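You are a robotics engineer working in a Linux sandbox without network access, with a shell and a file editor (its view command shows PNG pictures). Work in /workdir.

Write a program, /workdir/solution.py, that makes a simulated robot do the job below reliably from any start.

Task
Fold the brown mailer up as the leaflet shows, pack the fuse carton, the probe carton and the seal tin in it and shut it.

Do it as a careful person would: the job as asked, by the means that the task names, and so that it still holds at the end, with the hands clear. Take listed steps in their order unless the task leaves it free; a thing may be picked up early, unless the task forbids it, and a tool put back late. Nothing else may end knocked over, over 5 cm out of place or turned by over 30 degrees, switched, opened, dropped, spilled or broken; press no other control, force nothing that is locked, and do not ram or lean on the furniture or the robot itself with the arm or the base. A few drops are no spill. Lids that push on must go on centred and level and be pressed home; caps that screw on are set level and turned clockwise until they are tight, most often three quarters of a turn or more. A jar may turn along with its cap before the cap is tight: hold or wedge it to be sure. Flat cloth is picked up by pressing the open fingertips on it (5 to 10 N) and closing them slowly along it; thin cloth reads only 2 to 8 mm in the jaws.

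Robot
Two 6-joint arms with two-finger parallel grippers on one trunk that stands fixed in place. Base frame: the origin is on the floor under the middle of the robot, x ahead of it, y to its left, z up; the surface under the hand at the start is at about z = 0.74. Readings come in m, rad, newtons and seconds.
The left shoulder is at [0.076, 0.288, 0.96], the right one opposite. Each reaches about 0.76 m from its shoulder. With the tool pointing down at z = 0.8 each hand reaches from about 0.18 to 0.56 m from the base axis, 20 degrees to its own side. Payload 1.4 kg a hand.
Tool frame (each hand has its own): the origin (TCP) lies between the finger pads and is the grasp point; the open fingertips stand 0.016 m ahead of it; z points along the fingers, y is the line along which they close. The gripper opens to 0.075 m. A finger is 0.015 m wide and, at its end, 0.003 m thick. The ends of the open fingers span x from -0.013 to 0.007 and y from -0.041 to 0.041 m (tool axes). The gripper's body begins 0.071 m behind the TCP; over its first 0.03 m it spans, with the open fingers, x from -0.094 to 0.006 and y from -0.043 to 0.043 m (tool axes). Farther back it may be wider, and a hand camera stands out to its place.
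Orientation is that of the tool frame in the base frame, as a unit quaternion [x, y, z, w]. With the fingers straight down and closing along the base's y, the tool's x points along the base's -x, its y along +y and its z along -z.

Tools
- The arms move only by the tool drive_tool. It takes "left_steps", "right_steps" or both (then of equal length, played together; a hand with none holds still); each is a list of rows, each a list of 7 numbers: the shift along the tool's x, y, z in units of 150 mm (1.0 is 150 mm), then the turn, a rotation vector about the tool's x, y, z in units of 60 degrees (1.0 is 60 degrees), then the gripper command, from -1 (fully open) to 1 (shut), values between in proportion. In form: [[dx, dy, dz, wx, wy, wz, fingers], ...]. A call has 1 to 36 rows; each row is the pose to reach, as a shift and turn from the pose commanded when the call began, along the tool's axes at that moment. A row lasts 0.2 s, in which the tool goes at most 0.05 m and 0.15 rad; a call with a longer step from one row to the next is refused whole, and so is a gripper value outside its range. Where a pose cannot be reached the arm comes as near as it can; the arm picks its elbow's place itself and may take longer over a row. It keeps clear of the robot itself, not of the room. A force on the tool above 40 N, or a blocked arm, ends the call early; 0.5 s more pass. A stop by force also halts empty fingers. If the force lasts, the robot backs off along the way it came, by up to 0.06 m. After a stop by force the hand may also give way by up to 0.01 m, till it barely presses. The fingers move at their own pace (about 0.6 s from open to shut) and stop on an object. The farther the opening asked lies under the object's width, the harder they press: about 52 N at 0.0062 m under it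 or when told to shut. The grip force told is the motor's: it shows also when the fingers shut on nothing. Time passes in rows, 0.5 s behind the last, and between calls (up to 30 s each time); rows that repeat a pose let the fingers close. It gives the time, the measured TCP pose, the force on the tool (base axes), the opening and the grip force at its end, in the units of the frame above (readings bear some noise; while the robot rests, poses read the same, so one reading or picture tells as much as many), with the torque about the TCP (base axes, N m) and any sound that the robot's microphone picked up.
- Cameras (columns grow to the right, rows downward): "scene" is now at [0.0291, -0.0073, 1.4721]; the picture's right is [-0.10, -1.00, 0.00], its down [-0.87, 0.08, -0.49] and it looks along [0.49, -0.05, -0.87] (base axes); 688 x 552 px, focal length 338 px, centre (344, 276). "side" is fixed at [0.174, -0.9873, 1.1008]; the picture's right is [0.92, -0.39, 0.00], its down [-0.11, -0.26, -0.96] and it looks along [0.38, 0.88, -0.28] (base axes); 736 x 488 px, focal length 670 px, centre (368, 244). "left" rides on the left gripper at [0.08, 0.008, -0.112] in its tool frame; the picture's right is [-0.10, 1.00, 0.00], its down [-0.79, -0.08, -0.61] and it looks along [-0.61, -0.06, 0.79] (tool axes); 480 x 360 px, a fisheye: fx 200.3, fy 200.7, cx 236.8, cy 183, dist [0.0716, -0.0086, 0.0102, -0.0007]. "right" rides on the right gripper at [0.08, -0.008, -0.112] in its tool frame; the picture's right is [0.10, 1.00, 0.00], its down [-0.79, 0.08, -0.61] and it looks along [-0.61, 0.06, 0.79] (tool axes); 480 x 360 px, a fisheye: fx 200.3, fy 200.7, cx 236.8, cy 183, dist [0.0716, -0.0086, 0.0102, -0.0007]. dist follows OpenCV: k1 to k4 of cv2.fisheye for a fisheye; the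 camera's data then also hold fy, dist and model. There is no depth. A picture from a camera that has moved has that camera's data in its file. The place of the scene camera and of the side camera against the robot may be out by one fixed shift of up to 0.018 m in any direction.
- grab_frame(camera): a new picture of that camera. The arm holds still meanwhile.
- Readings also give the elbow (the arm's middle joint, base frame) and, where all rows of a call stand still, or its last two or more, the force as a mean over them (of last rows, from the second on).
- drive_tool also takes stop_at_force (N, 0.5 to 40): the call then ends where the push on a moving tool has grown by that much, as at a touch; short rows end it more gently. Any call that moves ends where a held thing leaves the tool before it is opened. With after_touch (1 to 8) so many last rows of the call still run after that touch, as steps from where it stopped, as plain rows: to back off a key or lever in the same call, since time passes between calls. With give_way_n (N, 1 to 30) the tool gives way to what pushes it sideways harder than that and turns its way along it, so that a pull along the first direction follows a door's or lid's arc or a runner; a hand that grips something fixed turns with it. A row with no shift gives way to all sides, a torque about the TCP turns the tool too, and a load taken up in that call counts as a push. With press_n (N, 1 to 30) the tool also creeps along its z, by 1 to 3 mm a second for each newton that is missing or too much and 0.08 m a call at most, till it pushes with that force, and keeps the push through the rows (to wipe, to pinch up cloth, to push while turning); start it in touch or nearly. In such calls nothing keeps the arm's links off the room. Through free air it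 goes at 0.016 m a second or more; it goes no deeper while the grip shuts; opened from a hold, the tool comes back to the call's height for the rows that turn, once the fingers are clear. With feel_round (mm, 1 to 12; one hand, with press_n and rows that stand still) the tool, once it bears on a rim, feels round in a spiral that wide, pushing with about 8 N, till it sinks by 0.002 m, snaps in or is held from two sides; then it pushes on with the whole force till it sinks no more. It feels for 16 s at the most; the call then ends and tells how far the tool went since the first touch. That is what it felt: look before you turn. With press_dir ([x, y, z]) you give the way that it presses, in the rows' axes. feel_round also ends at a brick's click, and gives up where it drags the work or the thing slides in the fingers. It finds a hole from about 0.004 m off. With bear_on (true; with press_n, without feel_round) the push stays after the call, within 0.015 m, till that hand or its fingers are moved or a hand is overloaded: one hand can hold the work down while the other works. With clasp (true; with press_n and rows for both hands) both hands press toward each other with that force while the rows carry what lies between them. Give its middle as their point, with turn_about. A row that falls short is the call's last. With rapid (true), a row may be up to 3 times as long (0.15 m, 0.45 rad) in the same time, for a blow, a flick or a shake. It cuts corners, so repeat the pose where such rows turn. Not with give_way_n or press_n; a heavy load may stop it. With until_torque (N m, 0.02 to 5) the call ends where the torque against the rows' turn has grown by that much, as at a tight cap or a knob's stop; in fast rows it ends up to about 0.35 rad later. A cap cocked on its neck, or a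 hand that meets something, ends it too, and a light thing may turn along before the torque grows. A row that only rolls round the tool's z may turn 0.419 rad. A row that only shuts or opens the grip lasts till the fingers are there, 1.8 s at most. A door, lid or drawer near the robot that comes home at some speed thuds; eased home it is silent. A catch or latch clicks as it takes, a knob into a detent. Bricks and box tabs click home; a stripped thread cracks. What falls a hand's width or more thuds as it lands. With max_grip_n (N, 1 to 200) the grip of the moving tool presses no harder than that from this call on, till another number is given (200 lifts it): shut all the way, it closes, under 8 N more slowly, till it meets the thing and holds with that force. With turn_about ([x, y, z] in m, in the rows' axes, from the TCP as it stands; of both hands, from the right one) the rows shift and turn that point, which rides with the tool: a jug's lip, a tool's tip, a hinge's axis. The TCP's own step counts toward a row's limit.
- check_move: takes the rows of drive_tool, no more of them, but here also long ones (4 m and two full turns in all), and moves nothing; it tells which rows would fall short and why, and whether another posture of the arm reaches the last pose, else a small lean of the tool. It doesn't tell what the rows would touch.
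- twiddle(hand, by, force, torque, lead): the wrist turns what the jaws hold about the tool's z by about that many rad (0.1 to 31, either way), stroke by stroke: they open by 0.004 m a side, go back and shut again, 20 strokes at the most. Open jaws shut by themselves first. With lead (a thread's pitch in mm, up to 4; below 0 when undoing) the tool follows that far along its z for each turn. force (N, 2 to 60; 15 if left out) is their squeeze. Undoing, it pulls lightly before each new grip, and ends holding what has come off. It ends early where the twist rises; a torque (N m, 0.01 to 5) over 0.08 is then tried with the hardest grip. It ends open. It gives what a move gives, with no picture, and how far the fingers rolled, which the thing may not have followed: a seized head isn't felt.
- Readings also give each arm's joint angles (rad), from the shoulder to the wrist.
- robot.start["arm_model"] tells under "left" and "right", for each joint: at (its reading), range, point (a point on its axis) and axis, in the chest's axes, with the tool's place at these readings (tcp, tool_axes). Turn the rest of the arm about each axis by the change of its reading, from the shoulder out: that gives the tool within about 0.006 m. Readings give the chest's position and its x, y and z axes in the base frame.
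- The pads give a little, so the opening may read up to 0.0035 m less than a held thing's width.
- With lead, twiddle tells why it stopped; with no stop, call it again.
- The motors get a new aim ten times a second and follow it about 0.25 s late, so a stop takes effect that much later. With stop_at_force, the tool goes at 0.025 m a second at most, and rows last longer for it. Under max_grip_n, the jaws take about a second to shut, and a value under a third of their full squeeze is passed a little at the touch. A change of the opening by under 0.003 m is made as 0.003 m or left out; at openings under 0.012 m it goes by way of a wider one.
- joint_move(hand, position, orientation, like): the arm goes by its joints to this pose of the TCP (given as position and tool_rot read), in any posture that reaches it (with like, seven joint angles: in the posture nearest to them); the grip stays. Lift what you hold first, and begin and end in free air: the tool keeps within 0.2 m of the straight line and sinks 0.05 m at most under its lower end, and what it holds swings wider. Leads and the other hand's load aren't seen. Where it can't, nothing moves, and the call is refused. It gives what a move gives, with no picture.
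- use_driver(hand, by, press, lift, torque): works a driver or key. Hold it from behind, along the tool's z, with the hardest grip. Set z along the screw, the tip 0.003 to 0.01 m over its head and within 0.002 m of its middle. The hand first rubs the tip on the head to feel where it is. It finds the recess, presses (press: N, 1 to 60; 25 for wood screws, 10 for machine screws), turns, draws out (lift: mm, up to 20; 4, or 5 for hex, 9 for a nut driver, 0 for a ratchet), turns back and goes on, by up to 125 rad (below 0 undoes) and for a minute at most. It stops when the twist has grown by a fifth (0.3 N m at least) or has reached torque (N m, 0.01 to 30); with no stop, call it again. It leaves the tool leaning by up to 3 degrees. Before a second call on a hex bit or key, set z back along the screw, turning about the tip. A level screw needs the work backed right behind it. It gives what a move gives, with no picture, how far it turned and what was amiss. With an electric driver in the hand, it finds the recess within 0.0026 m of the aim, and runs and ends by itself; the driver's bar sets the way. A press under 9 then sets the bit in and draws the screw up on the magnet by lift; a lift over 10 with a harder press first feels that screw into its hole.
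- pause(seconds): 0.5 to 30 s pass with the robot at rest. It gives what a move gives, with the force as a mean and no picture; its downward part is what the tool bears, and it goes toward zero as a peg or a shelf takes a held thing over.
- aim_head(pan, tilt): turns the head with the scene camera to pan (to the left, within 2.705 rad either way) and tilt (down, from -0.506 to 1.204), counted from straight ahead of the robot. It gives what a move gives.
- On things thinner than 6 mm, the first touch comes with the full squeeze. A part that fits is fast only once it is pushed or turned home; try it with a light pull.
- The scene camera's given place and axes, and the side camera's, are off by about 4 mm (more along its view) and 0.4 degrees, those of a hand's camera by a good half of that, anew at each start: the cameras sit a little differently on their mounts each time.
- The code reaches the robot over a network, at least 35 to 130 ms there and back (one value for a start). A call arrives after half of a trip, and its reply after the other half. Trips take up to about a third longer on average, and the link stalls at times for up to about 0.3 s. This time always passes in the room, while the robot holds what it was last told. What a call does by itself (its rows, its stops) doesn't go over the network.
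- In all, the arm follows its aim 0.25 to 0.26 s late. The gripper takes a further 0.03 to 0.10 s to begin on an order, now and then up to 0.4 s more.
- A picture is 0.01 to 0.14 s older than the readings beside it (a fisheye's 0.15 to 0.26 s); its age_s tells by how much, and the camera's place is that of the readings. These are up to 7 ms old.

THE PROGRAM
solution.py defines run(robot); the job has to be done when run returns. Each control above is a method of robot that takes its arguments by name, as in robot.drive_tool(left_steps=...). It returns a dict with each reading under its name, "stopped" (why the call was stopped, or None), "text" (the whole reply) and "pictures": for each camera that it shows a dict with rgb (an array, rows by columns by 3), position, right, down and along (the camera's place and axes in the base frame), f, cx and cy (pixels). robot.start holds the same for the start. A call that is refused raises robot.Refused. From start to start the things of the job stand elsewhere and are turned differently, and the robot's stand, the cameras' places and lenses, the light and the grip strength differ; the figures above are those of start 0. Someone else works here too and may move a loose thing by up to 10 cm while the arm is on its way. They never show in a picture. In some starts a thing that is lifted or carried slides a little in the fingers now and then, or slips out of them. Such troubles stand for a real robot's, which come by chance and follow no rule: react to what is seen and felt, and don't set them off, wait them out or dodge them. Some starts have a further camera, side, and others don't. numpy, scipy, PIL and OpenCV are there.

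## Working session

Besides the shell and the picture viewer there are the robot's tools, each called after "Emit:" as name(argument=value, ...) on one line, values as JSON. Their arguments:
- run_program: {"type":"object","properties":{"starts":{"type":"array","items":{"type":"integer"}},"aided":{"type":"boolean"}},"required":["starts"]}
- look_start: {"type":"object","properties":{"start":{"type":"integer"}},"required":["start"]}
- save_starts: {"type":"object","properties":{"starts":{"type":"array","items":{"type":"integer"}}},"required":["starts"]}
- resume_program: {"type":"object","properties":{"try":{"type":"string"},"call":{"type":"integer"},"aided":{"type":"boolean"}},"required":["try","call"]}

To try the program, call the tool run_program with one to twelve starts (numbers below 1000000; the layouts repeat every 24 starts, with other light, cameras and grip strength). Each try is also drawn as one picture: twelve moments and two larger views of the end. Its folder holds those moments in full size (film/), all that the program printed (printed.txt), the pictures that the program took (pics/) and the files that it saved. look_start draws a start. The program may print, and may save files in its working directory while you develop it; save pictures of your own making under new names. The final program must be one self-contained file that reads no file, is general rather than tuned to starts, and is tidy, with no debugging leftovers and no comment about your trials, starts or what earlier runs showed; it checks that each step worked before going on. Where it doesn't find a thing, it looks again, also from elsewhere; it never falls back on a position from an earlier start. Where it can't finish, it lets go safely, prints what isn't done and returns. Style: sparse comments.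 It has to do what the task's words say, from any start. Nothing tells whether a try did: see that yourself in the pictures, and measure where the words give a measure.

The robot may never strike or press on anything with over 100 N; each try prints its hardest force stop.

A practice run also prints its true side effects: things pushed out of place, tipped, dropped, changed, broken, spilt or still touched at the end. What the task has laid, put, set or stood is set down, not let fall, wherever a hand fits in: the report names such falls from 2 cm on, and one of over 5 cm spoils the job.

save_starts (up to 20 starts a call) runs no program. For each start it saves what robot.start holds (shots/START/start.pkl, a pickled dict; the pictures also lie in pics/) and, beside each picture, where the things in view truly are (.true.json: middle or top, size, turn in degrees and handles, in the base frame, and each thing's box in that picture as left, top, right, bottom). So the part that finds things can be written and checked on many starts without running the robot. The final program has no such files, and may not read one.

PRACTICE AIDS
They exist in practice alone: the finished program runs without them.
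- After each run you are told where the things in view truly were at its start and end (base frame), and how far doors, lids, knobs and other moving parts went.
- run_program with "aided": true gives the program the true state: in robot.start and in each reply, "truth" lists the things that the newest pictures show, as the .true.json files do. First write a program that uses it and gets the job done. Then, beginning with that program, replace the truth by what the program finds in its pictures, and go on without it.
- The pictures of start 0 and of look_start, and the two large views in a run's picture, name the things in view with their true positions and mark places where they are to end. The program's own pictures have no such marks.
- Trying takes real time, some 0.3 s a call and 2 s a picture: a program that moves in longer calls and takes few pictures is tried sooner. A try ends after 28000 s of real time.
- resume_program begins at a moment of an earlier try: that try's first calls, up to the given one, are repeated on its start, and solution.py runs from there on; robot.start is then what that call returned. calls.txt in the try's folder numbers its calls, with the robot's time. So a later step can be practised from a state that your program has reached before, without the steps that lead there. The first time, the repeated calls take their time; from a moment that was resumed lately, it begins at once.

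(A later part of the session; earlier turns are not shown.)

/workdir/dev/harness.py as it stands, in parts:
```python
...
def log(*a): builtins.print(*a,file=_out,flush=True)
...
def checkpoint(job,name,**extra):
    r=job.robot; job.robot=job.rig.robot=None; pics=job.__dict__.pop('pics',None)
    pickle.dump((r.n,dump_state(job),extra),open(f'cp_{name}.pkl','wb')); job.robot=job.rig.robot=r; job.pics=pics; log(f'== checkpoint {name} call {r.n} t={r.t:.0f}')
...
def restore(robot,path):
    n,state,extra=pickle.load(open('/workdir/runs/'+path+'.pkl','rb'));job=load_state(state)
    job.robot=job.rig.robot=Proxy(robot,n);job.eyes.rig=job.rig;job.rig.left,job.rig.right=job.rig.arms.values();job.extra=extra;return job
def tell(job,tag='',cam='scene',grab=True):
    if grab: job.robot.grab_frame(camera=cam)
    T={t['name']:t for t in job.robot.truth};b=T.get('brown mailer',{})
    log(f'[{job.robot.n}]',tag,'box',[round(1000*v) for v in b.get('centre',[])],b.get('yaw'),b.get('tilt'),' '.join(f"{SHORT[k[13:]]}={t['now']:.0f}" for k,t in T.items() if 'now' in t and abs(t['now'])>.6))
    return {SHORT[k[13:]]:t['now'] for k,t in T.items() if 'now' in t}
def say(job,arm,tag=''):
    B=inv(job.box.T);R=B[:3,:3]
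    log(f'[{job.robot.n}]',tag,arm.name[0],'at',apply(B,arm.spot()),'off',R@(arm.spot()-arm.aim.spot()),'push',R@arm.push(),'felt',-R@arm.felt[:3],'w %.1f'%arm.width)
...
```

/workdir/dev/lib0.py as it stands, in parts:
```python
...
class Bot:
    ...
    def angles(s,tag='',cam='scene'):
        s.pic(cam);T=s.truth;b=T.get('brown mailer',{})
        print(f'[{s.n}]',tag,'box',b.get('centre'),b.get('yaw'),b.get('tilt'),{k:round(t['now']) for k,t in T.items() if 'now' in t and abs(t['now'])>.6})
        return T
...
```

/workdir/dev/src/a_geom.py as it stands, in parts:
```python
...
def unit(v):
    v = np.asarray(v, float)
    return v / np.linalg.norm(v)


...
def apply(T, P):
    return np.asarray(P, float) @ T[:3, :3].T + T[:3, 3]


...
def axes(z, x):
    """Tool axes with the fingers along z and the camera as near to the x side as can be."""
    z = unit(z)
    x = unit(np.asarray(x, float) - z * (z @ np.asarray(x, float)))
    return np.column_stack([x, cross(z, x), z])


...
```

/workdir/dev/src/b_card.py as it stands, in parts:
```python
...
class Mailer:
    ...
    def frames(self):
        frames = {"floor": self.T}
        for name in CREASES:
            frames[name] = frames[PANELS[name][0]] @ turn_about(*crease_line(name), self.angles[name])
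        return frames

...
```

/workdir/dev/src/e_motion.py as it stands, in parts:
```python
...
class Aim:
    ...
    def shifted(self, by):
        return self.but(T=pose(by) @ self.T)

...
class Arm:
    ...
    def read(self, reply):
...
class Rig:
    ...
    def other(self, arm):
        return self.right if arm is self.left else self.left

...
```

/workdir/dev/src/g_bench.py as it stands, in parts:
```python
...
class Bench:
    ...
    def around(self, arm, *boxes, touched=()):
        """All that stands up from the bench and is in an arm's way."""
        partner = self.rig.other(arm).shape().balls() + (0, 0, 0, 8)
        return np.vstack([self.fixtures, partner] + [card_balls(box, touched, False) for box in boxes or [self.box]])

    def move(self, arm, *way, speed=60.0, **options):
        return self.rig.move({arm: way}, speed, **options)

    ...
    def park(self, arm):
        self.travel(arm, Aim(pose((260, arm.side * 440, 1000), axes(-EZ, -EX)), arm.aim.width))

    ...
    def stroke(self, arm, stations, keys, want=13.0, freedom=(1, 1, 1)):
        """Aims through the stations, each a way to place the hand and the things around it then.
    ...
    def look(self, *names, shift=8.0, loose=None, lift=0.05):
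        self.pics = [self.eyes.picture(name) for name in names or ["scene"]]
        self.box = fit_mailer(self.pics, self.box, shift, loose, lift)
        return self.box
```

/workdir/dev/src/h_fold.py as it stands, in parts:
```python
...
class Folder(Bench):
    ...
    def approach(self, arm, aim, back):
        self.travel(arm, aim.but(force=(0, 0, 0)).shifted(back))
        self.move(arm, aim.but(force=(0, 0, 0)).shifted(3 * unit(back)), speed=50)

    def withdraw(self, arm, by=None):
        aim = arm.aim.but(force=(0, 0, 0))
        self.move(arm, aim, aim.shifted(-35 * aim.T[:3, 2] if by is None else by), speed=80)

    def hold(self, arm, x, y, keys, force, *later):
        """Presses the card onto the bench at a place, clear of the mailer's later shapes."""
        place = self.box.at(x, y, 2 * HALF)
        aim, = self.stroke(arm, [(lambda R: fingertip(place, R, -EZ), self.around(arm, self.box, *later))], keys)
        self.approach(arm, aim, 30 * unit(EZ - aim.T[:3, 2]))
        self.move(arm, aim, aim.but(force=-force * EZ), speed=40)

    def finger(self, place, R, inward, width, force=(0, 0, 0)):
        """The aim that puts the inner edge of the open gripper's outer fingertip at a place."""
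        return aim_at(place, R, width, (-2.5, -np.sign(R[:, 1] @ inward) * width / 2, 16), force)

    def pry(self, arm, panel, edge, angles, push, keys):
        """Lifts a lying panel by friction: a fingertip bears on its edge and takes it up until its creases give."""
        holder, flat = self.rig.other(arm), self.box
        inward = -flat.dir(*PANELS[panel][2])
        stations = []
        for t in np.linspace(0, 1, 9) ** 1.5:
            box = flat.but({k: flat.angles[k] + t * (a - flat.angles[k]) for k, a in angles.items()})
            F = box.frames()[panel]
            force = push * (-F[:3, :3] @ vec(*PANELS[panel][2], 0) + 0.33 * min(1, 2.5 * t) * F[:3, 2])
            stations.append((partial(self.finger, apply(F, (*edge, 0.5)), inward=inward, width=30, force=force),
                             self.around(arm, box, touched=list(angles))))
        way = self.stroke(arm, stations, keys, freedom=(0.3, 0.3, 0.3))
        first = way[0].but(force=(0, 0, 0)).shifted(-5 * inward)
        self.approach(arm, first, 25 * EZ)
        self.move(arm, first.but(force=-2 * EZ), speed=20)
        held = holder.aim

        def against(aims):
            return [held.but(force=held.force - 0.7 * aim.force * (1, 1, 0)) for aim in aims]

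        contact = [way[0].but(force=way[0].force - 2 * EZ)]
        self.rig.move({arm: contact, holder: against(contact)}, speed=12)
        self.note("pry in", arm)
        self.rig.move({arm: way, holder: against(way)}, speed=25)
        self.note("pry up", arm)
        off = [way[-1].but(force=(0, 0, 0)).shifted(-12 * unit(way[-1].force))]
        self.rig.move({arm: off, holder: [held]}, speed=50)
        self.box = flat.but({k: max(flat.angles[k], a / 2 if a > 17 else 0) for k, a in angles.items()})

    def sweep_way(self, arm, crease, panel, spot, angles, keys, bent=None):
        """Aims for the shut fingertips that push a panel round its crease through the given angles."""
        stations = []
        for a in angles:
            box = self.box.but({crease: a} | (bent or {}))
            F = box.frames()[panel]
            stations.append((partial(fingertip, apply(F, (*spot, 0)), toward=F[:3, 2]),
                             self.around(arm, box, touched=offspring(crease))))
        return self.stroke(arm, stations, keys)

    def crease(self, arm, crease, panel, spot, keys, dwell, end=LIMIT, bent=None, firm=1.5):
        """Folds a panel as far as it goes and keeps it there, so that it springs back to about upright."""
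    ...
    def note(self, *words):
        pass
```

```bash
cd /workdir; cut -c1-150 runs/017_start23/out.txt
```

```text
-- 4 10 2
[45] above l at [ -1.5 316.7   2.1] off [-1.5 -1.3 -1.4] push [-0.2  0.3  1.1] felt [-0.6 -0.6 -1.1] w 30.0
[46] down l at [ -2.5 316.6  -0. ] off [-2.5 -1.4 -0.5] push [ 0.   0.2 -1.3] felt [ 1.2 -0.5 -4.4] w 30.0
[47] in l at [ -1.7 309.7   0.5] off [-1.7 -3.3 -0. ] push [ 0.  -3.3 -2.1] felt [ 0.  -4.4 -2.3] w 30.4
[48] z1 l at [ -2.2 309.6   0.6] off [-2.2 -3.4 -0.4] push [ 0.1 -3.3  0.3] felt [ 0.6 -4.8  0. ] w 30.4
[49]  box [390, 7, 741] -1.0 0 
[50] z4 l at [ -3.  309.6   3.9] off [-3.  -3.4 -0.1] push [ 0.2 -3.3  0.1] felt [-1.2 -4.3  1. ] w 30.4
[51]  box [390, 7, 741] -1.0 0 
[52] z8 l at [ -2.6 309.7   9.1] off [-2.6 -3.3  1.1] push [ 0.2 -3.4 -0.5] felt [-0.2 -3.8  0. ] w 30.4
[53]  box [390, 7, 741] -1.0 0 back=1 lid=1
[54] z20 l at [ -2.2 309.1  19.5] off [-2.2 -2.9 -0.5] push [ 0.3 -3.4 -0.1] felt [-0.6 -3.6  0.3] w 30.4
[55]  box [390, 7, 741] -1.0 0 back=2 lid=2
-- 4 10 4
[58] above l at [ 18.2 316.    2.1] off [-1.8 -2.  -1.4] push [-0.2  0.4  1.3] felt [-0.1 -0.3 -0.2] w 30.0
[59] down l at [ 17.7 316.8  -0.3] off [-2.3 -1.2 -0.8] push [-0.1  0.2 -3.3] felt [ 0.1 -0.8 -6.5] w 30.0
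[60] in l at [ 18.6 309.5   0. ] off [-1.4 -3.5 -0.5] push [-0.1 -3.3 -3.6] felt [-0.2 -5.  -4.1] w 30.4
[61] z1 l at [ 17.8 309.7   0.4] off [-2.2 -3.3 -0.6] push [ 0.1 -3.3  0.4] felt [-0.1 -4.5 -1. ] w 30.4
[62]  box [390, 7, 741] -1.0 0 
[63] z4 l at [ 17.2 309.6   1.6] off [-2.8 -3.4 -2.4] push [ 0.1 -3.3  1. ] felt [-0.3 -4.3  0.5] w 30.4
[64]  box [390, 7, 741] -1.0 0 
[65] z8 l at [ 17.4 309.6   7.1] off [-2.6 -3.4 -0.9] push [ 0.1 -3.3  0.5] felt [-0.4 -3.6  1.1] w 30.4
[66]  box [390, 7, 741] -1.0 0 back=1 lid=1
[67] z20 l at [ 18.2 308.8  20.4] off [-1.8 -3.2  0.4] push [ 0.2 -3.4 -0.4] felt [-1.3 -3.9  1.1] w 30.4
[68]  box [390, 7, 741] -1.0 0 back=3 lid=3
-- 7 10 3
[71] above l at [-25. 317.   1.] off [-5.  -1.  -2.5] push [0.2 0.2 1.9] felt [ 0.2  0.4 -0. ] w 30.0
[72] down l at [-24.4 316.9   0.4] off [-4.4 -1.1 -0.1] push [ 0.2  0.2 -2.7] felt [-0.1  0.8 -4.6] w 30.0
[73] in l at [-23.8 309.7   0.6] off [-3.8 -3.3  0.1] push [ 0.1 -6.3 -3.5] felt [-0.4 -7.  -3.8] w 30.6
[74] z1 l at [-24.4 309.7   0.8] off [-4.4 -3.3 -0.2] push [ 0.3 -6.4  0.1] felt [ 0.2 -6.8 -0.8] w 30.6
[75]  box [390, 7, 741] -1.0 0 
[76] z4 l at [-24.4 309.3   2.9] off [-4.4 -3.7 -1.1] push [ 0.3 -6.2  0.7] felt [ 0.2 -7.1  1.2] w 30.8
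[77]  box [390, 7, 741] -1.0 0 
[78] z8 l at [-24.3 309.6   6.1] off [-4.3 -3.4 -1.9] push [ 0.2 -6.3  1.5] felt [ 0.2 -7.4  1.2] w 30.6
[79]  box [390, 7, 741] -1.0 0 lid=1
[80] z20 l at [-24.1 309.   20.5] off [-4.1 -3.   0.5] push [ 0.4 -6.5 -0.1] felt [ 0.4 -7.7  0.4] w 30.6
[81]  box [390, 7, 741] -1.0 0 back=2 lid=3
-- 4 25 3
[84] above l at [ -2.  317.1   2.3] off [-2.  -0.9 -1.2] push [-0.   0.2  0.7] felt [0.1 0.5 0.3] w 30.0
[85] down l at [ -1.7 318.1   0.6] off [-1.7  0.1  0.1] push [-0.1 -0.1 -3.3] felt [ 0.7  1.  -4.5] w 29.8
[86] in l at [ -1.2 310.4   0.9] off [-1.2 -2.6  0.4] push [-0.2 -3.7 -4.1] felt [-1.  -6.2 -4.8] w 30.2
[87] z1 l at [ -2.3 310.2   1.3] off [-2.3 -2.8  0.3] push [-0.1 -3.6 -0.6] felt [-0.8 -4.5 -1.2] w 30.4
[88]  box [390, 7, 741] -1.0 0 
[89] z4 l at [ -1.9 310.1   3.4] off [-1.9 -2.9 -0.6] push [-0.3 -3.4  0.1] felt [-0.2 -4.7  0.5] w 30.4
[90]  box [390, 7, 741] -1.0 0 
[91] z8 l at [ -2.2 310.2   6.7] off [-2.2 -2.8 -1.3] push [-0.2 -3.4  0.2] felt [-0.5 -4.   0.6] w 30.4
[92]  box [390, 7, 741] -1.0 0 lid=1
[93] z20 l at [ -2.3 297.2  23.5] off [ -2.3 -14.8   3.5] push [ 0.3 -0.9 -0.2] felt [ 0.5 -0.9 -0.1] w 30.0
[94]  box [390, 7, 741] -1.0 0 
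-- 4 2 3
[97] above l at [ -1.1 317.3   2.1] off [-1.1 -0.7 -1.4] push [0.1 0.1 0.5] felt [-0.4 -0.1 -0.5] w 30.0
[98] down l at [ -0.6 317.8   1.3] off [-0.6 -0.2  0.8] push [ 0.1  0.1 -3.6] felt [-1.4  0.3 -7.1] w 30.0
[99] in l at [ -0.7 312.3   1.5] off [-0.7 -0.7  1. ] push [ 0.  -3.9 -3.6] felt [-2.4 -4.7 -6.4] w 29.6
[100] z1 l at [ -0.8 309.9   1.4] off [-0.8 -3.1  0.4] push [ 0.1 -3.3 -0.3] felt [-1.4 -3.9 -2.1] w 30.2
[101]  box [390, 7, 741] -1.0 0 
[102] z4 l at [ -1.6 309.7   2. ] off [-1.6 -3.3 -2. ] push [ 0.  -3.4  1. ] felt [-0.2 -3.9  1.2] w 30.4
[103]  box [390, 7, 741] -1.0 0 
[104] z8 l at [ -1.6 309.6   6.8] off [-1.6 -3.4 -1.2] push [ 0.  -3.3  0.5] felt [ 0.3 -3.3  1.1] w 30.4
[105]  box [390, 7, 741] -1.0 0 lid=1
[106] z20 l at [ -0.8 309.   20.4] off [-0.8 -3.   0.4] push [ 0.1 -3.4 -0.5] felt [ 0.5 -3.6  1.5] w 30.4
[107]  box [390, 7, 741] -1.0 0 back=2 lid=2
```

```bash
cd /workdir; cat > solution.py <<'EOF'
exec(open('/workdir/dev/harness.py').read())
def run(robot):
    job=restore(robot,'016_start23/cp_cal'); rig=job.rig; L,R=rig.left,rig.right; B=job.box
    job.hold(R,0,20,job.axes(1,(80,50,180)),14); held=R.aim
    inward=B.dir(0,-1)
    for push,t0,t1,split,speed in ((4,10,5,1,25),(4,10,5,0,25),(7,10,5,0,25),(4,3,-10,0,25),(7,3,-10,0,25),(7,3,-10,0,60),(4,10,5,0,10),(10,10,-5,0,25)):
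        log('--',push,t0,t1,split,speed)
        def f(t,p=push,dy=0,dz=0):
            Rm,=job.axes(1,(-90,t0+(t1-t0)*t,180)); F=B.but(dict(back=7*t,lid=9*t,tuck=4*t)).frames()['tuck']
            return job.finger(apply(F,(0,TUCK_END+dy,.5)),Rm,inward,30,-p*F[:3,1]+dz*EZ)
        job.approach(L,f(0,0,3),15*EZ); job.move(L,f(0,0,3,-2),speed=20)
        h=held.but(force=held.force+B.dir(0,.7*push))
        rig.move({L:[f(0,dz=-2)],R:[h]},speed=12); say(job,L,'in')
        way=[f(t) for t in np.linspace(0,1,7)**1.5]
        for part in ([[a] for a in way] if split else [way]):
            job.move(L,*part,speed=speed); say(job,L)
        tell(job,'','left')
        rig.move({L:[f(1,0,15)],R:[held]},speed=60)
EOF
cd dev; DOG=200 timeout 220 python3 mock.py 23 | tail -2
```

```text
[104]  box [431, 51, 741] 2.0 0 
 cpu 0.6778128147125244
```

Emit:
resume_program(try="016_start23", call=40, aided=true)

```text
start 23: the program ran to its end; ended at 180 s after 65 calls; force stops 0; side effects: spares box is still touched; picture: runs/018_start23/film.png
truly, at the start (base frame, m): brown mailer middle [0.431, 0.051, 0.741], turned 2.0 degrees; fuse carton middle [0.232, 0.382, 0.748], turned 14.0 degrees; brown mailer inside top [0.431, 0.055, 0.743], turned 2.0 degrees; probe carton middle [0.26, 0.316, 0.75], turned -177.0 degrees; seal tin middle [0.248, -0.416, 0.748], turned -86.0 degrees; brown mailer left front ear middle [0.311, -0.047, 0.741], turned to -0.0 degrees (shut 90.0, open 0.0); brown mailer left lid wing middle [0.313, 0.237, 0.741], turned to 0.0 degrees (shut 90.0, open 0.0); brown mailer left back ear middle [0.305, 0.141, 0.741], turned to 0.0 degrees (shut 90.0, open 0.0); brown mailer left wall top middle [0.261, 0.046, 0.741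], turned to 0.0 degrees (shut 90.0, open 0.0); brown mailer left inner wall middle [0.224, 0.045, 0.741], turned to 0.0 degrees (shut 90.0, open 0.0); brown mailer left outer wall middle [0.298, 0.047, 0.741], turned to 0.0 degrees (shut 90.0, open 0.0); brown mailer lid middle [0.425, 0.24, 0.741], turned to -0.0 degrees (shut 90.0, open 0.0); brown mailer front wall middle [0.433, -0.045, 0.741], turned to 0.0 degrees (shut 90.0, open 0.0); brown mailer back wall middle [0.428, 0.146, 0.741], turned to -0.0 degrees (shut 90.0, open 0.0); brown mailer tuck flap middle [0.423, 0.33, 0.741], turned to -0.0 degrees (shut 90.0, open 0.0); brown mailer right lid wing middle [0.538, 0.244, 0.741], turned to 0.0 degrees (shut 90.0, open 0.0)
truly, at the end (base frame, m): brown mailer middle [0.39, 0.007, 0.741], turned -1.0 degrees; fuse carton middle [0.232, 0.382, 0.748], turned 14.0 degrees; brown mailer inside top [0.39, 0.011, 0.743], turned -1.0 degrees; probe carton middle [0.26, 0.316, 0.75], turned -177.0 degrees; seal tin middle [0.248, -0.416, 0.748], turned -86.0 degrees; brown mailer back wall middle [0.392, 0.102, 0.741], turned to -0.0 degrees (shut 90.0, open 0.0); brown mailer tuck flap middle [0.395, 0.286, 0.742], turned to 0.5 degrees (shut 90.0, open 0.0); brown mailer front wall middle [0.388, -0.088, 0.742], turned to 0.2 degrees (shut 90.0, open 0.0); brown mailer left outer wall middle [0.257, 0.01, 0.742], turned to 0.0 degrees (shut 90.0, open 0.0); brown mailer right outer wall middle [0.522, 0.004, 0.742], turned to 0.0 degrees (shut 90.0, open 0.0); brown mailer lid middle [0.394, 0.196, 0.742], turned to 0.1 degrees (shut 90.0, open 0.0); brown mailer left back ear middle [0.269, 0.104, 0.742], turned to 0.0 degrees (shut 90.0, open 0.0); brown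 mailer right back ear middle [0.514, 0.098, 0.742], turned to 0.0 degrees (shut 90.0, open 0.0); brown mailer left front ear middle [0.265, -0.085, 0.742], turned to 0.0 degrees (shut 90.0, open 0.0); brown mailer right front ear middle [0.51, -0.09, 0.742], turned to 0.0 degrees (shut 90.0, open 0.0); brown mailer left wall top middle [0.22, 0.01, 0.742], turned to 0.0 degrees (shut 90.0, open 0.0)
truly, parts that move: brown mailer left front ear turns from 90 (shut) to 0 (open) degrees: -0 at the start, -0 to -0 on the way, 0 at the end; brown mailer left lid wing turns from 90 (shut) to 0 (open) degrees: 0 at the start, 0 to 1.3 on the way, 0.9 at the end; brown mailer left back ear turns from 90 (shut) to 0 (open) degrees: 0 at the start, 0 to 0 on the way, 0 at the end; brown mailer left wall top turns from 90 (shut) to 0 (open) degrees: 0 at the start, 0 to 0 on the way, 0 at the end; brown mailer left inner wall turns from 90 (shut) to 0 (open) degrees: 0 at the start, 0 to 0 on the way, 0 at the end; brown mailer left outer wall turns from 90 (shut) to 0 (open) degrees: 0 at the start, 0 to 0 on the way, 0 at the end; brown mailer lid turns from 90 (shut) to 0 (open) degrees: -0 at the start, -0.8 to 9.5 on the way, 0.1 at the end; brown mailer front wall turns from 90 (shut) to 0 (open) degrees: 0 at the start, 0 to 0.2 on the way, 0.2 at the end
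```

```bash
cd /workdir; cut -c1-150 runs/018_start23/out.txt
```

```text
-- 4 10 5 1 25
[47] in l at [ -1.9 309.8   0.5] off [-1.9 -3.2 -0. ] push [ 0.  -3.3 -2. ] felt [ 0.5 -3.4 -2.3] w 30.4
[48]  l at [ -1.8 309.6   0.5] off [-1.8 -3.4  0. ] push [ 0.1 -3.3  0.1] felt [-0.1 -5.6 -1.6] w 30.4
[49]  l at [ -2.5 309.7   5.7] off [-2.5 -3.3  0.8] push [ 0.1 -3.4 -0.1] felt [-3.  -4.4  2. ] w 30.4
[50]  l at [ -2.8 309.6  12. ] off [-2.8 -3.1 -0.9] push [ 0.2 -3.5  0.5] felt [ 0.8 -4.   0.5] w 30.4
[51]  l at [ -2.2 309.   22.8] off [-2.2 -3.  -0.3] push [ 0.4 -3.5 -0.6] felt [ 1.  -4.1  1. ] w 30.4
[52]  l at [ -1.9 307.6  35. ] off [-1.9 -2.9 -0.2] push [ 0.3 -3.4 -0.9] felt [-0.5 -3.   0.1] w 30.4
[53]  l at [ -1.7 305.4  47.9] off [-1.7 -2.6 -0.9] push [ 0.3 -3.4 -0.9] felt [-1.5 -2.8  0.4] w 30.4
[54]  l at [ -0.9 290.6  61.7] off [ -0.9 -13.7  -2. ] push [ 0.  -1.  -0.3] felt [0.8 0.4 0.6] w 30.0
[55]  box [390, 7, 741] -1.0 0 tuck=1
-- 4 10 5 0 25
[60] in l at [ -0.9 310.8   0.3] off [-0.9 -2.2 -0.2] push [ 0.  -3.5 -2.3] felt [-0.2 -4.5 -4.9] w 30.4
[61]  l at [ -0.8 301.9  62.4] off [-0.8 -2.4 -1.3] push [ 0.2 -3.4 -1.1] felt [-1.8 -2.6  1.2] w 30.4
[62]  box [390, 7, 741] -1.0 0 tuck=2 back=8 lid=8
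-- 7 10 5 0 25
[67] in l at [ -1.3 309.6   0.4] off [-1.3 -3.4 -0.1] push [-0.  -6.3 -2.2] felt [-0.4 -7.3 -3.2] w 30.6
[68]  l at [ -1.5 301.9  60.7] off [-1.5 -2.5 -3. ] push [ 0.1 -6.2 -1.2] felt [ 0.  -6.3 -0.2] w 30.6
[69]  box [390, 7, 741] -1.0 0 tuck=3 back=7 lid=9 wing-=1
-- 4 3 -10 0 25
[74] in l at [ -2.7 309.5   0.7] off [-2.7 -3.5  0.2] push [-0.1 -3.3 -1.6] felt [ 0.9 -3.  -3.7] w 30.4
[75]  l at [ -2.1 301.9  61.1] off [-2.1 -2.4 -2.6] push [ 0.2 -3.4  0.4] felt [ 0.6 -3.7  1.1] w 30.4
[76]  box [390, 7, 741] -1.0 0 tuck=2 back=8 lid=8 wing-=1
-- 7 3 -10 0 25
[81] in l at [ -1.1 309.3   0.6] off [-1.1 -3.7  0.1] push [ 0.2 -6.1 -2.2] felt [-0.6 -6.6 -3.7] w 30.6
[82]  l at [ -1.1 301.1  61. ] off [-1.1 -3.2 -2.7] push [-0.1 -6.  -1.7] felt [ 1.  -6.1 -0.3] w 30.6
[83]  box [390, 7, 741] -1.0 0 tuck=3 back=7 lid=9 wing-=1 wing+=1
-- 7 3 -10 0 60
[88] in l at [ -2.6 309.2   0.6] off [-2.6 -3.8  0.1] push [-0.  -6.1 -1.5] felt [-1.9 -7.2 -3.8] w 30.6
[89]  l at [ -2.1 301.6  60. ] off [-2.1 -2.7 -3.7] push [ 0.1 -6.2 -0.6] felt [ 1.  -5.1  0.1] w 30.6
[90]  box [390, 7, 741] -1.0 0 tuck=3 back=7 lid=9 wing-=1 wing+=1
-- 4 10 5 0 10
[95] in l at [ -1.6 310.    0.1] off [-1.6 -3.  -0.4] push [-0.1 -3.3 -1.8] felt [-0.7 -3.4 -3.9] w 30.4
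[96]  l at [ -1.8 301.8  61.7] off [-1.8 -2.6 -2. ] push [ 0.1 -3.3 -0.3] felt [ 3.  -3.1 -0.2] w 30.4
[97]  box [390, 7, 741] -1.0 0 tuck=2 back=8 lid=8 wing-=1
-- 10 10 -5 0 25
[102] in l at [ -1.9 309.    0.5] off [-1.9 -4.   0. ] push [ 0.  -9.1 -2.6] felt [ 2.5 -8.9 -4.2] w 30.8
[103]  l at [ -0.6 301.1  58.9] off [-0.6 -3.3 -4.7] push [-0.2 -8.9 -1.3] felt [ 0.2 -8.6 -0.8] w 30.8
[104]  box [390, 7, 741] -1.0 0 tuck=4 back=6 lid=10 wing-=1 wing+=1
```

```bash
cd /workdir
python3 - <<'EOF'
import re
p='/workdir/dev/src/h_fold.py';s=open(p).read()
a=s.index('    def pry(');b=s.index('    def sweep_way(')
s=s[:a]+'''    def pry(self, arm, panel, edge, angles, push, keys):
        """Lifts a lying panel by friction: a fingertip bears on its edge and takes it up until its creases give."""
        holder, flat = self.rig.other(arm), self.box
        inward = -flat.dir(*PANELS[panel][2])
        stations = []
        for t in np.linspace(0, 1, 7) ** 1.3:
            box = flat.but({k: flat.angles[k] + t * (a - flat.angles[k]) for k, a in angles.items()})
            F = box.frames()[panel]
            force = push * (-F[:3, :3] @ vec(*PANELS[panel][2], 0) + 0.25 * min(1, 2.5 * t) * F[:3, 2])
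            stations.append((partial(self.finger, apply(F, (*edge, 0.5)), inward=inward, width=30, force=force),
                             self.around(arm, box, touched=list(angles))))
        way = self.stroke(arm, stations, keys, freedom=(0.3, 0.3, 0.3))
        first = way[0].but(force=(0, 0, 0)).shifted(-5 * inward)
        self.approach(arm, first, 25 * EZ)
        self.move(arm, first.but(force=-2 * EZ), speed=20)
        held = holder.aim

        def against(aims):
            return [held.but(force=held.force - 0.7 * aim.force * (1, 1, 0)) for aim in aims]

        contact = [way[0].but(force=way[0].force - 2 * EZ)]
        self.rig.move({arm: contact, holder: against(contact)}, speed=12)
        self.note("pry in", arm)
        self.rig.move({arm: way, holder: against(way)}, speed=40)
        self.note("pry up", arm)
        off = way[-1].but(force=(0, 0, 0))
        self.rig.move({arm: [off, off.shifted(-12 * unit(way[-1].force))], holder: [held, held]}, speed=50)
        self.box = flat.but({k: max(flat.angles[k], a / 2 if a > 17 else 0) for k, a in angles.items()})

'''+s[b:]
open(p,'w').write(s)
EOF
cat > solution.py <<'EOF'
exec(open('/workdir/dev/harness.py').read())
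def run(robot):
    job=restore(robot,'016_start23/cp_cal'); rig=job.rig; L,R=rig.left,rig.right
    job.hold(R,0,195,job.axes(1,(110,55,200)),14)
    job.pry(L,'tuck',(0,TUCK_END),dict(tuck=38),10,job.axes(1,(-90,5,180),(-90,-10,180)))
    job.withdraw(L,job.box.dir(0,40,10)); job.withdraw(R); job.hold(R,0,20,job.axes(1,(80,50,180)),14)
    job.look('scene','left',loose=dict(tuck=10)); checkpoint(job,'pried')
    B=job.box; inward=B.dir(0,-1); Rm,=job.axes(1,(-90,50,180)); e=apply(inv(B.T),B.on('tuck',0,TUCK_END))
    f=lambda y,z: job.finger(B.at(0,y,z),Rm,inward,40)
    job.approach(L,f(e[1]+8,6),B.dir(0,10,25)); job.move(L,f(e[1]+6,5),f(e[1]-14,5),speed=25); job.note('under',L)
    up=lambda a: job.finger(B.but(dict(back=a,lid=min(a,12)/2)).on('tuck',0,TUCK_END-20),Rm,inward,40)
    job.move(L,*[up(a) for a in (3,8,15,25)],speed=70); job.note('25',L)
    job.move(L,*[up(a) for a in (35,45,55,65,75,85)],speed=70); job.note('85',L)
    job.move(L,*[up(a) for a in (75,65,55,45,35,27)],speed=90)
    job.box=B.but(dict(back=40)); job.withdraw(L,B.dir(0,40,20)); job.look('scene','left',loose=dict(back=8,lid=5,tuck=5)); checkpoint(job,'half')
    job.withdraw(R); job.hold(R,0,-52,job.axes(1,(73,65,173)),12,job.box.but(dict(back=140)))
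    job.crease(L,'back','lid',(0,200),job.axes(1,(-87,73,-170),(-90,45,180),(-49,26,-173)),30,firm=1,bent=dict(lid=job.box.angles['lid']+5))
    job.withdraw(R); job.park(L); job.park(R); job.look('scene',loose=dict(back=8,lid=5,tuck=5)); checkpoint(job,'back')
EOF
cd dev; DOG=200 timeout 220 python3 mock.py 23 | cut -c1-200 | grep -v ' at \[\| box \['
```

```text
[58] fit  m=1.00 n=242 [385.3   8.5 740. ] -0.1 | true [431, 51, 741] 2.0 tuck=20~1(-0)
== checkpoint pried call 58 t=28
[70] fit  m=1.00 n=326 [385.    8.2 740. ] -0.1 | true [431, 51, 741] 2.0 back=37~0(-0) lid=5~1(-0) tuck=17~1(-0)
== checkpoint half call 70 t=49
   stroke right room 10 bend 7 [(73, 65, 173)]
[85] fit  m=0.98 n=161 [385.2   7.2 740. ] -0.0 | true [431, 51, 741] 2.0 back=78~1(-0) lid=5~2(-0) tuck=18~1(-0)
== checkpoint back call 85 t=112
 cpu 2.960444927215576
```

Emit:
resume_program(try="016_start23", call=40, aided=true)

```text
start 23: the program ran to its end; ended at 196 s after 45 calls; force stops 0; side effects: none; picture: runs/019_start23/film.png
truly, at the start (base frame, m): brown mailer middle [0.431, 0.051, 0.741], turned 2.0 degrees; fuse carton middle [0.232, 0.382, 0.748], turned 14.0 degrees; brown mailer inside top [0.431, 0.055, 0.743], turned 2.0 degrees; probe carton middle [0.26, 0.316, 0.75], turned -177.0 degrees; seal tin middle [0.248, -0.416, 0.748], turned -86.0 degrees; brown mailer left front ear middle [0.311, -0.047, 0.741], turned to -0.0 degrees (shut 90.0, open 0.0); brown mailer left lid wing middle [0.313, 0.237, 0.741], turned to 0.0 degrees (shut 90.0, open 0.0); brown mailer left back ear middle [0.305, 0.141, 0.741], turned to 0.0 degrees (shut 90.0, open 0.0); brown mailer left wall top middle [0.261, 0.046, 0.741], turned to 0.0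 degrees (shut 90.0, open 0.0); brown mailer left inner wall middle [0.224, 0.045, 0.741], turned to 0.0 degrees (shut 90.0, open 0.0); brown mailer left outer wall middle [0.298, 0.047, 0.741], turned to 0.0 degrees (shut 90.0, open 0.0); brown mailer lid middle [0.425, 0.24, 0.741], turned to -0.0 degrees (shut 90.0, open 0.0); brown mailer front wall middle [0.433, -0.045, 0.741], turned to 0.0 degrees (shut 90.0, open 0.0); brown mailer back wall middle [0.428, 0.146, 0.741], turned to -0.0 degrees (shut 90.0, open 0.0); brown mailer tuck flap middle [0.423, 0.33, 0.741], turned to -0.0 degrees (shut 90.0, open 0.0); brown mailer right lid wing middle [0.538, 0.244, 0.741], turned to 0.0 degrees (shut 90.0, open 0.0)
truly, at the end (base frame, m): brown mailer middle [0.389, 0.007, 0.741], turned -1.0 degrees; fuse carton middle [0.232, 0.382, 0.748], turned 14.0 degrees; brown mailer inside top [0.389, 0.011, 0.743], turned -1.0 degrees; probe carton middle [0.26, 0.316, 0.75], turned -177.0 degrees; seal tin middle [0.248, -0.416, 0.748], turned -86.0 degrees; brown mailer tuck flap middle [0.391, 0.103, 0.956], turned to 12.1 degrees (shut 90.0, open 0.0); brown mailer left lid wing middle [0.279, 0.095, 0.868], turned to 0.0 degrees (shut 90.0, open 0.0); brown mailer lid middle [0.391, 0.093, 0.867], turned to 1.3 degrees (shut 90.0, open 0.0); brown mailer left back ear middle [0.268, 0.078, 0.773], turned to -1.2 degrees (shut 90.0, open 0.0); brown mailer right lid wing middle [0.503, 0.091, 0.868], turned to 0.0 degrees (shut 90.0, open 0.0); brown mailer left front ear middle [0.265, -0.085, 0.742], turned to 0.0 degrees (shut 90.0, open 0.0); brown mailer back wall middle [0.391, 0.075, 0.775], turned to 78.2 degrees (shut 90.0, open 0.0)
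truly, parts that move: brown mailer left front ear turns from 90 (shut) to 0 (open) degrees: -0 at the start, -0 to -0 on the way, 0 at the end; brown mailer left lid wing turns from 90 (shut) to 0 (open) degrees: 0 at the start, 0 to 0 on the way, 0 at the end; brown mailer left back ear turns from 90 (shut) to 0 (open) degrees: 0 at the start, -3.4 to 0 on the way, -1.2 at the end; brown mailer left wall top turns from 90 (shut) to 0 (open) degrees: 0 at the start, 0 to 0 on the way, -0 at the end; brown mailer left inner wall turns from 90 (shut) to 0 (open) degrees: 0 at the start, 0 to 0 on the way, 0 at the end; brown mailer left outer wall turns from 90 (shut) to 0 (open) degrees: 0 at the start, 0 to 0 on the way, 0 at the end; brown mailer lid turns from 90 (shut) to 0 (open) degrees: -0 at the start, -0 to 11.7 on the way, 1.3 at the end; brown mailer front wall turns from 90 (shut) to 0 (open) degrees: 0 at the start, 0 to 0.3 on the way, 0.3 at the end
```

```bash
cd /workdir; cut -c1-170 runs/019_start23/out.txt
```

```text
[47] pry in l at [ -2.2 308.7   0.3] off [-2.2 -4.3 -0.2] push [ 0.1 -9.  -1.8] felt [ 1.6 -9.9 -2.5] w 30.8
[47]     r at [ -0.1 201.    5.7] off [-0.1  6.   2.7] push [ -0.2   5.7 -15.4] felt [  0.7   6.4 -14.5] w 0.0
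[48] pry in box [389, 7, 742] -1.0 0 
[49] pry up l at [ -1.5 300.6  32.7] off [-1.5  0.6 -7.4] push [ -0.1 -10.1  -0.7] felt [-0.6 -8.5  0.3] w 30.8
[49]     r at [ -0.2 201.    5.9] off [-0.2  6.   2.9] push [ -0.4   4.9 -15.4] felt [ -2.6   4.2 -13.8] w 0.0
[50] pry up box [389, 7, 742] -1.0 0 tuck=31
[58] fit  m=0.98 n=251 [386.2   7.9 740. ] 0.1 | true [389, 7, 741] -1.0 tuck=11~1(10)
== checkpoint pried call 58 t=111
[61] under l at [  0.3 300.    3. ] off [ 0.3  1.9 -2. ] push [-0.1 -0.4  0.2] felt [-2.3 -2.6  1.8] w 40.0
[61]     r at [ 2.8 20.8  4.5] off [3.2 0.6 1.5] push [ -0.3  -0.1 -14.1] felt [  0.2   0.2 -15.2] w 0.0
[62] under box [389, 7, 741] -1.0 0 tuck=10
[63] 25 l at [ -1.2 261.3 114.9] off [-1.2  2.1 -5.2] push [0.4 0.1 1.7] felt [-0.3  0.   1.9] w 40.2
[63]     r at [ 2.8 20.8  4.5] off [3.2 0.6 1.5] push [ -0.4  -0.  -14.3] felt [  0.7   0.9 -15. ] w 0.0
[64] 25 box [389, 7, 741] -1.0 0 tuck=14 back=19 lid=12
[65] 85 l at [  1.3  60.  232. ] off [ 1.3  2.5 -0. ] push [-0.1 -0.9 -0.3] felt [ 0.8 -1.2 -0.1] w 40.0
[65]     r at [ 2.7 20.9  4.4] off [3.1 0.7 1.4] push [ -0.4  -0.1 -14.3] felt [  0.5   0.9 -14.2] w 0.0
[66] 85 box [389, 7, 741] -1.0 0 tuck=15 back=80 lid=11
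[70] fit  m=0.46 n=406 [383.7  11.  740. ] 0.4 | true [389, 7, 741] -1.0 back=38~1(33) lid=-1~2(1) tuck=13~2(12)
== checkpoint half call 70 t=132
   stroke right room 13 bend 9 [(73, 65, 173)]
[77] creased l at [ -0.4 -45.7  90.2] off [-0.4  1.1  2.4] push [ 0.1 -1.1 -1.3] felt [ 0.9 -3.  -0.7] w 0.0
[77]     r at [  2.  -53.3   2.8] off [ 2.  -1.3 -0.2] push [ -0.5   0.3 -12.3] felt [ -0.2   0.6 -12.9] w 0.0
[78] creased box [389, 7, 742] -1.0 0 lid=9 tuck=12 back=136 back_ear-=-2
[85] fit  m=0.99 n=142 [385.4   8.4 740. ] -0.1 | true [389, 7, 741] -1.0 back=78~1(78) lid=1~2(1) tuck=12~1(12)
== checkpoint back call 85 t=196
```

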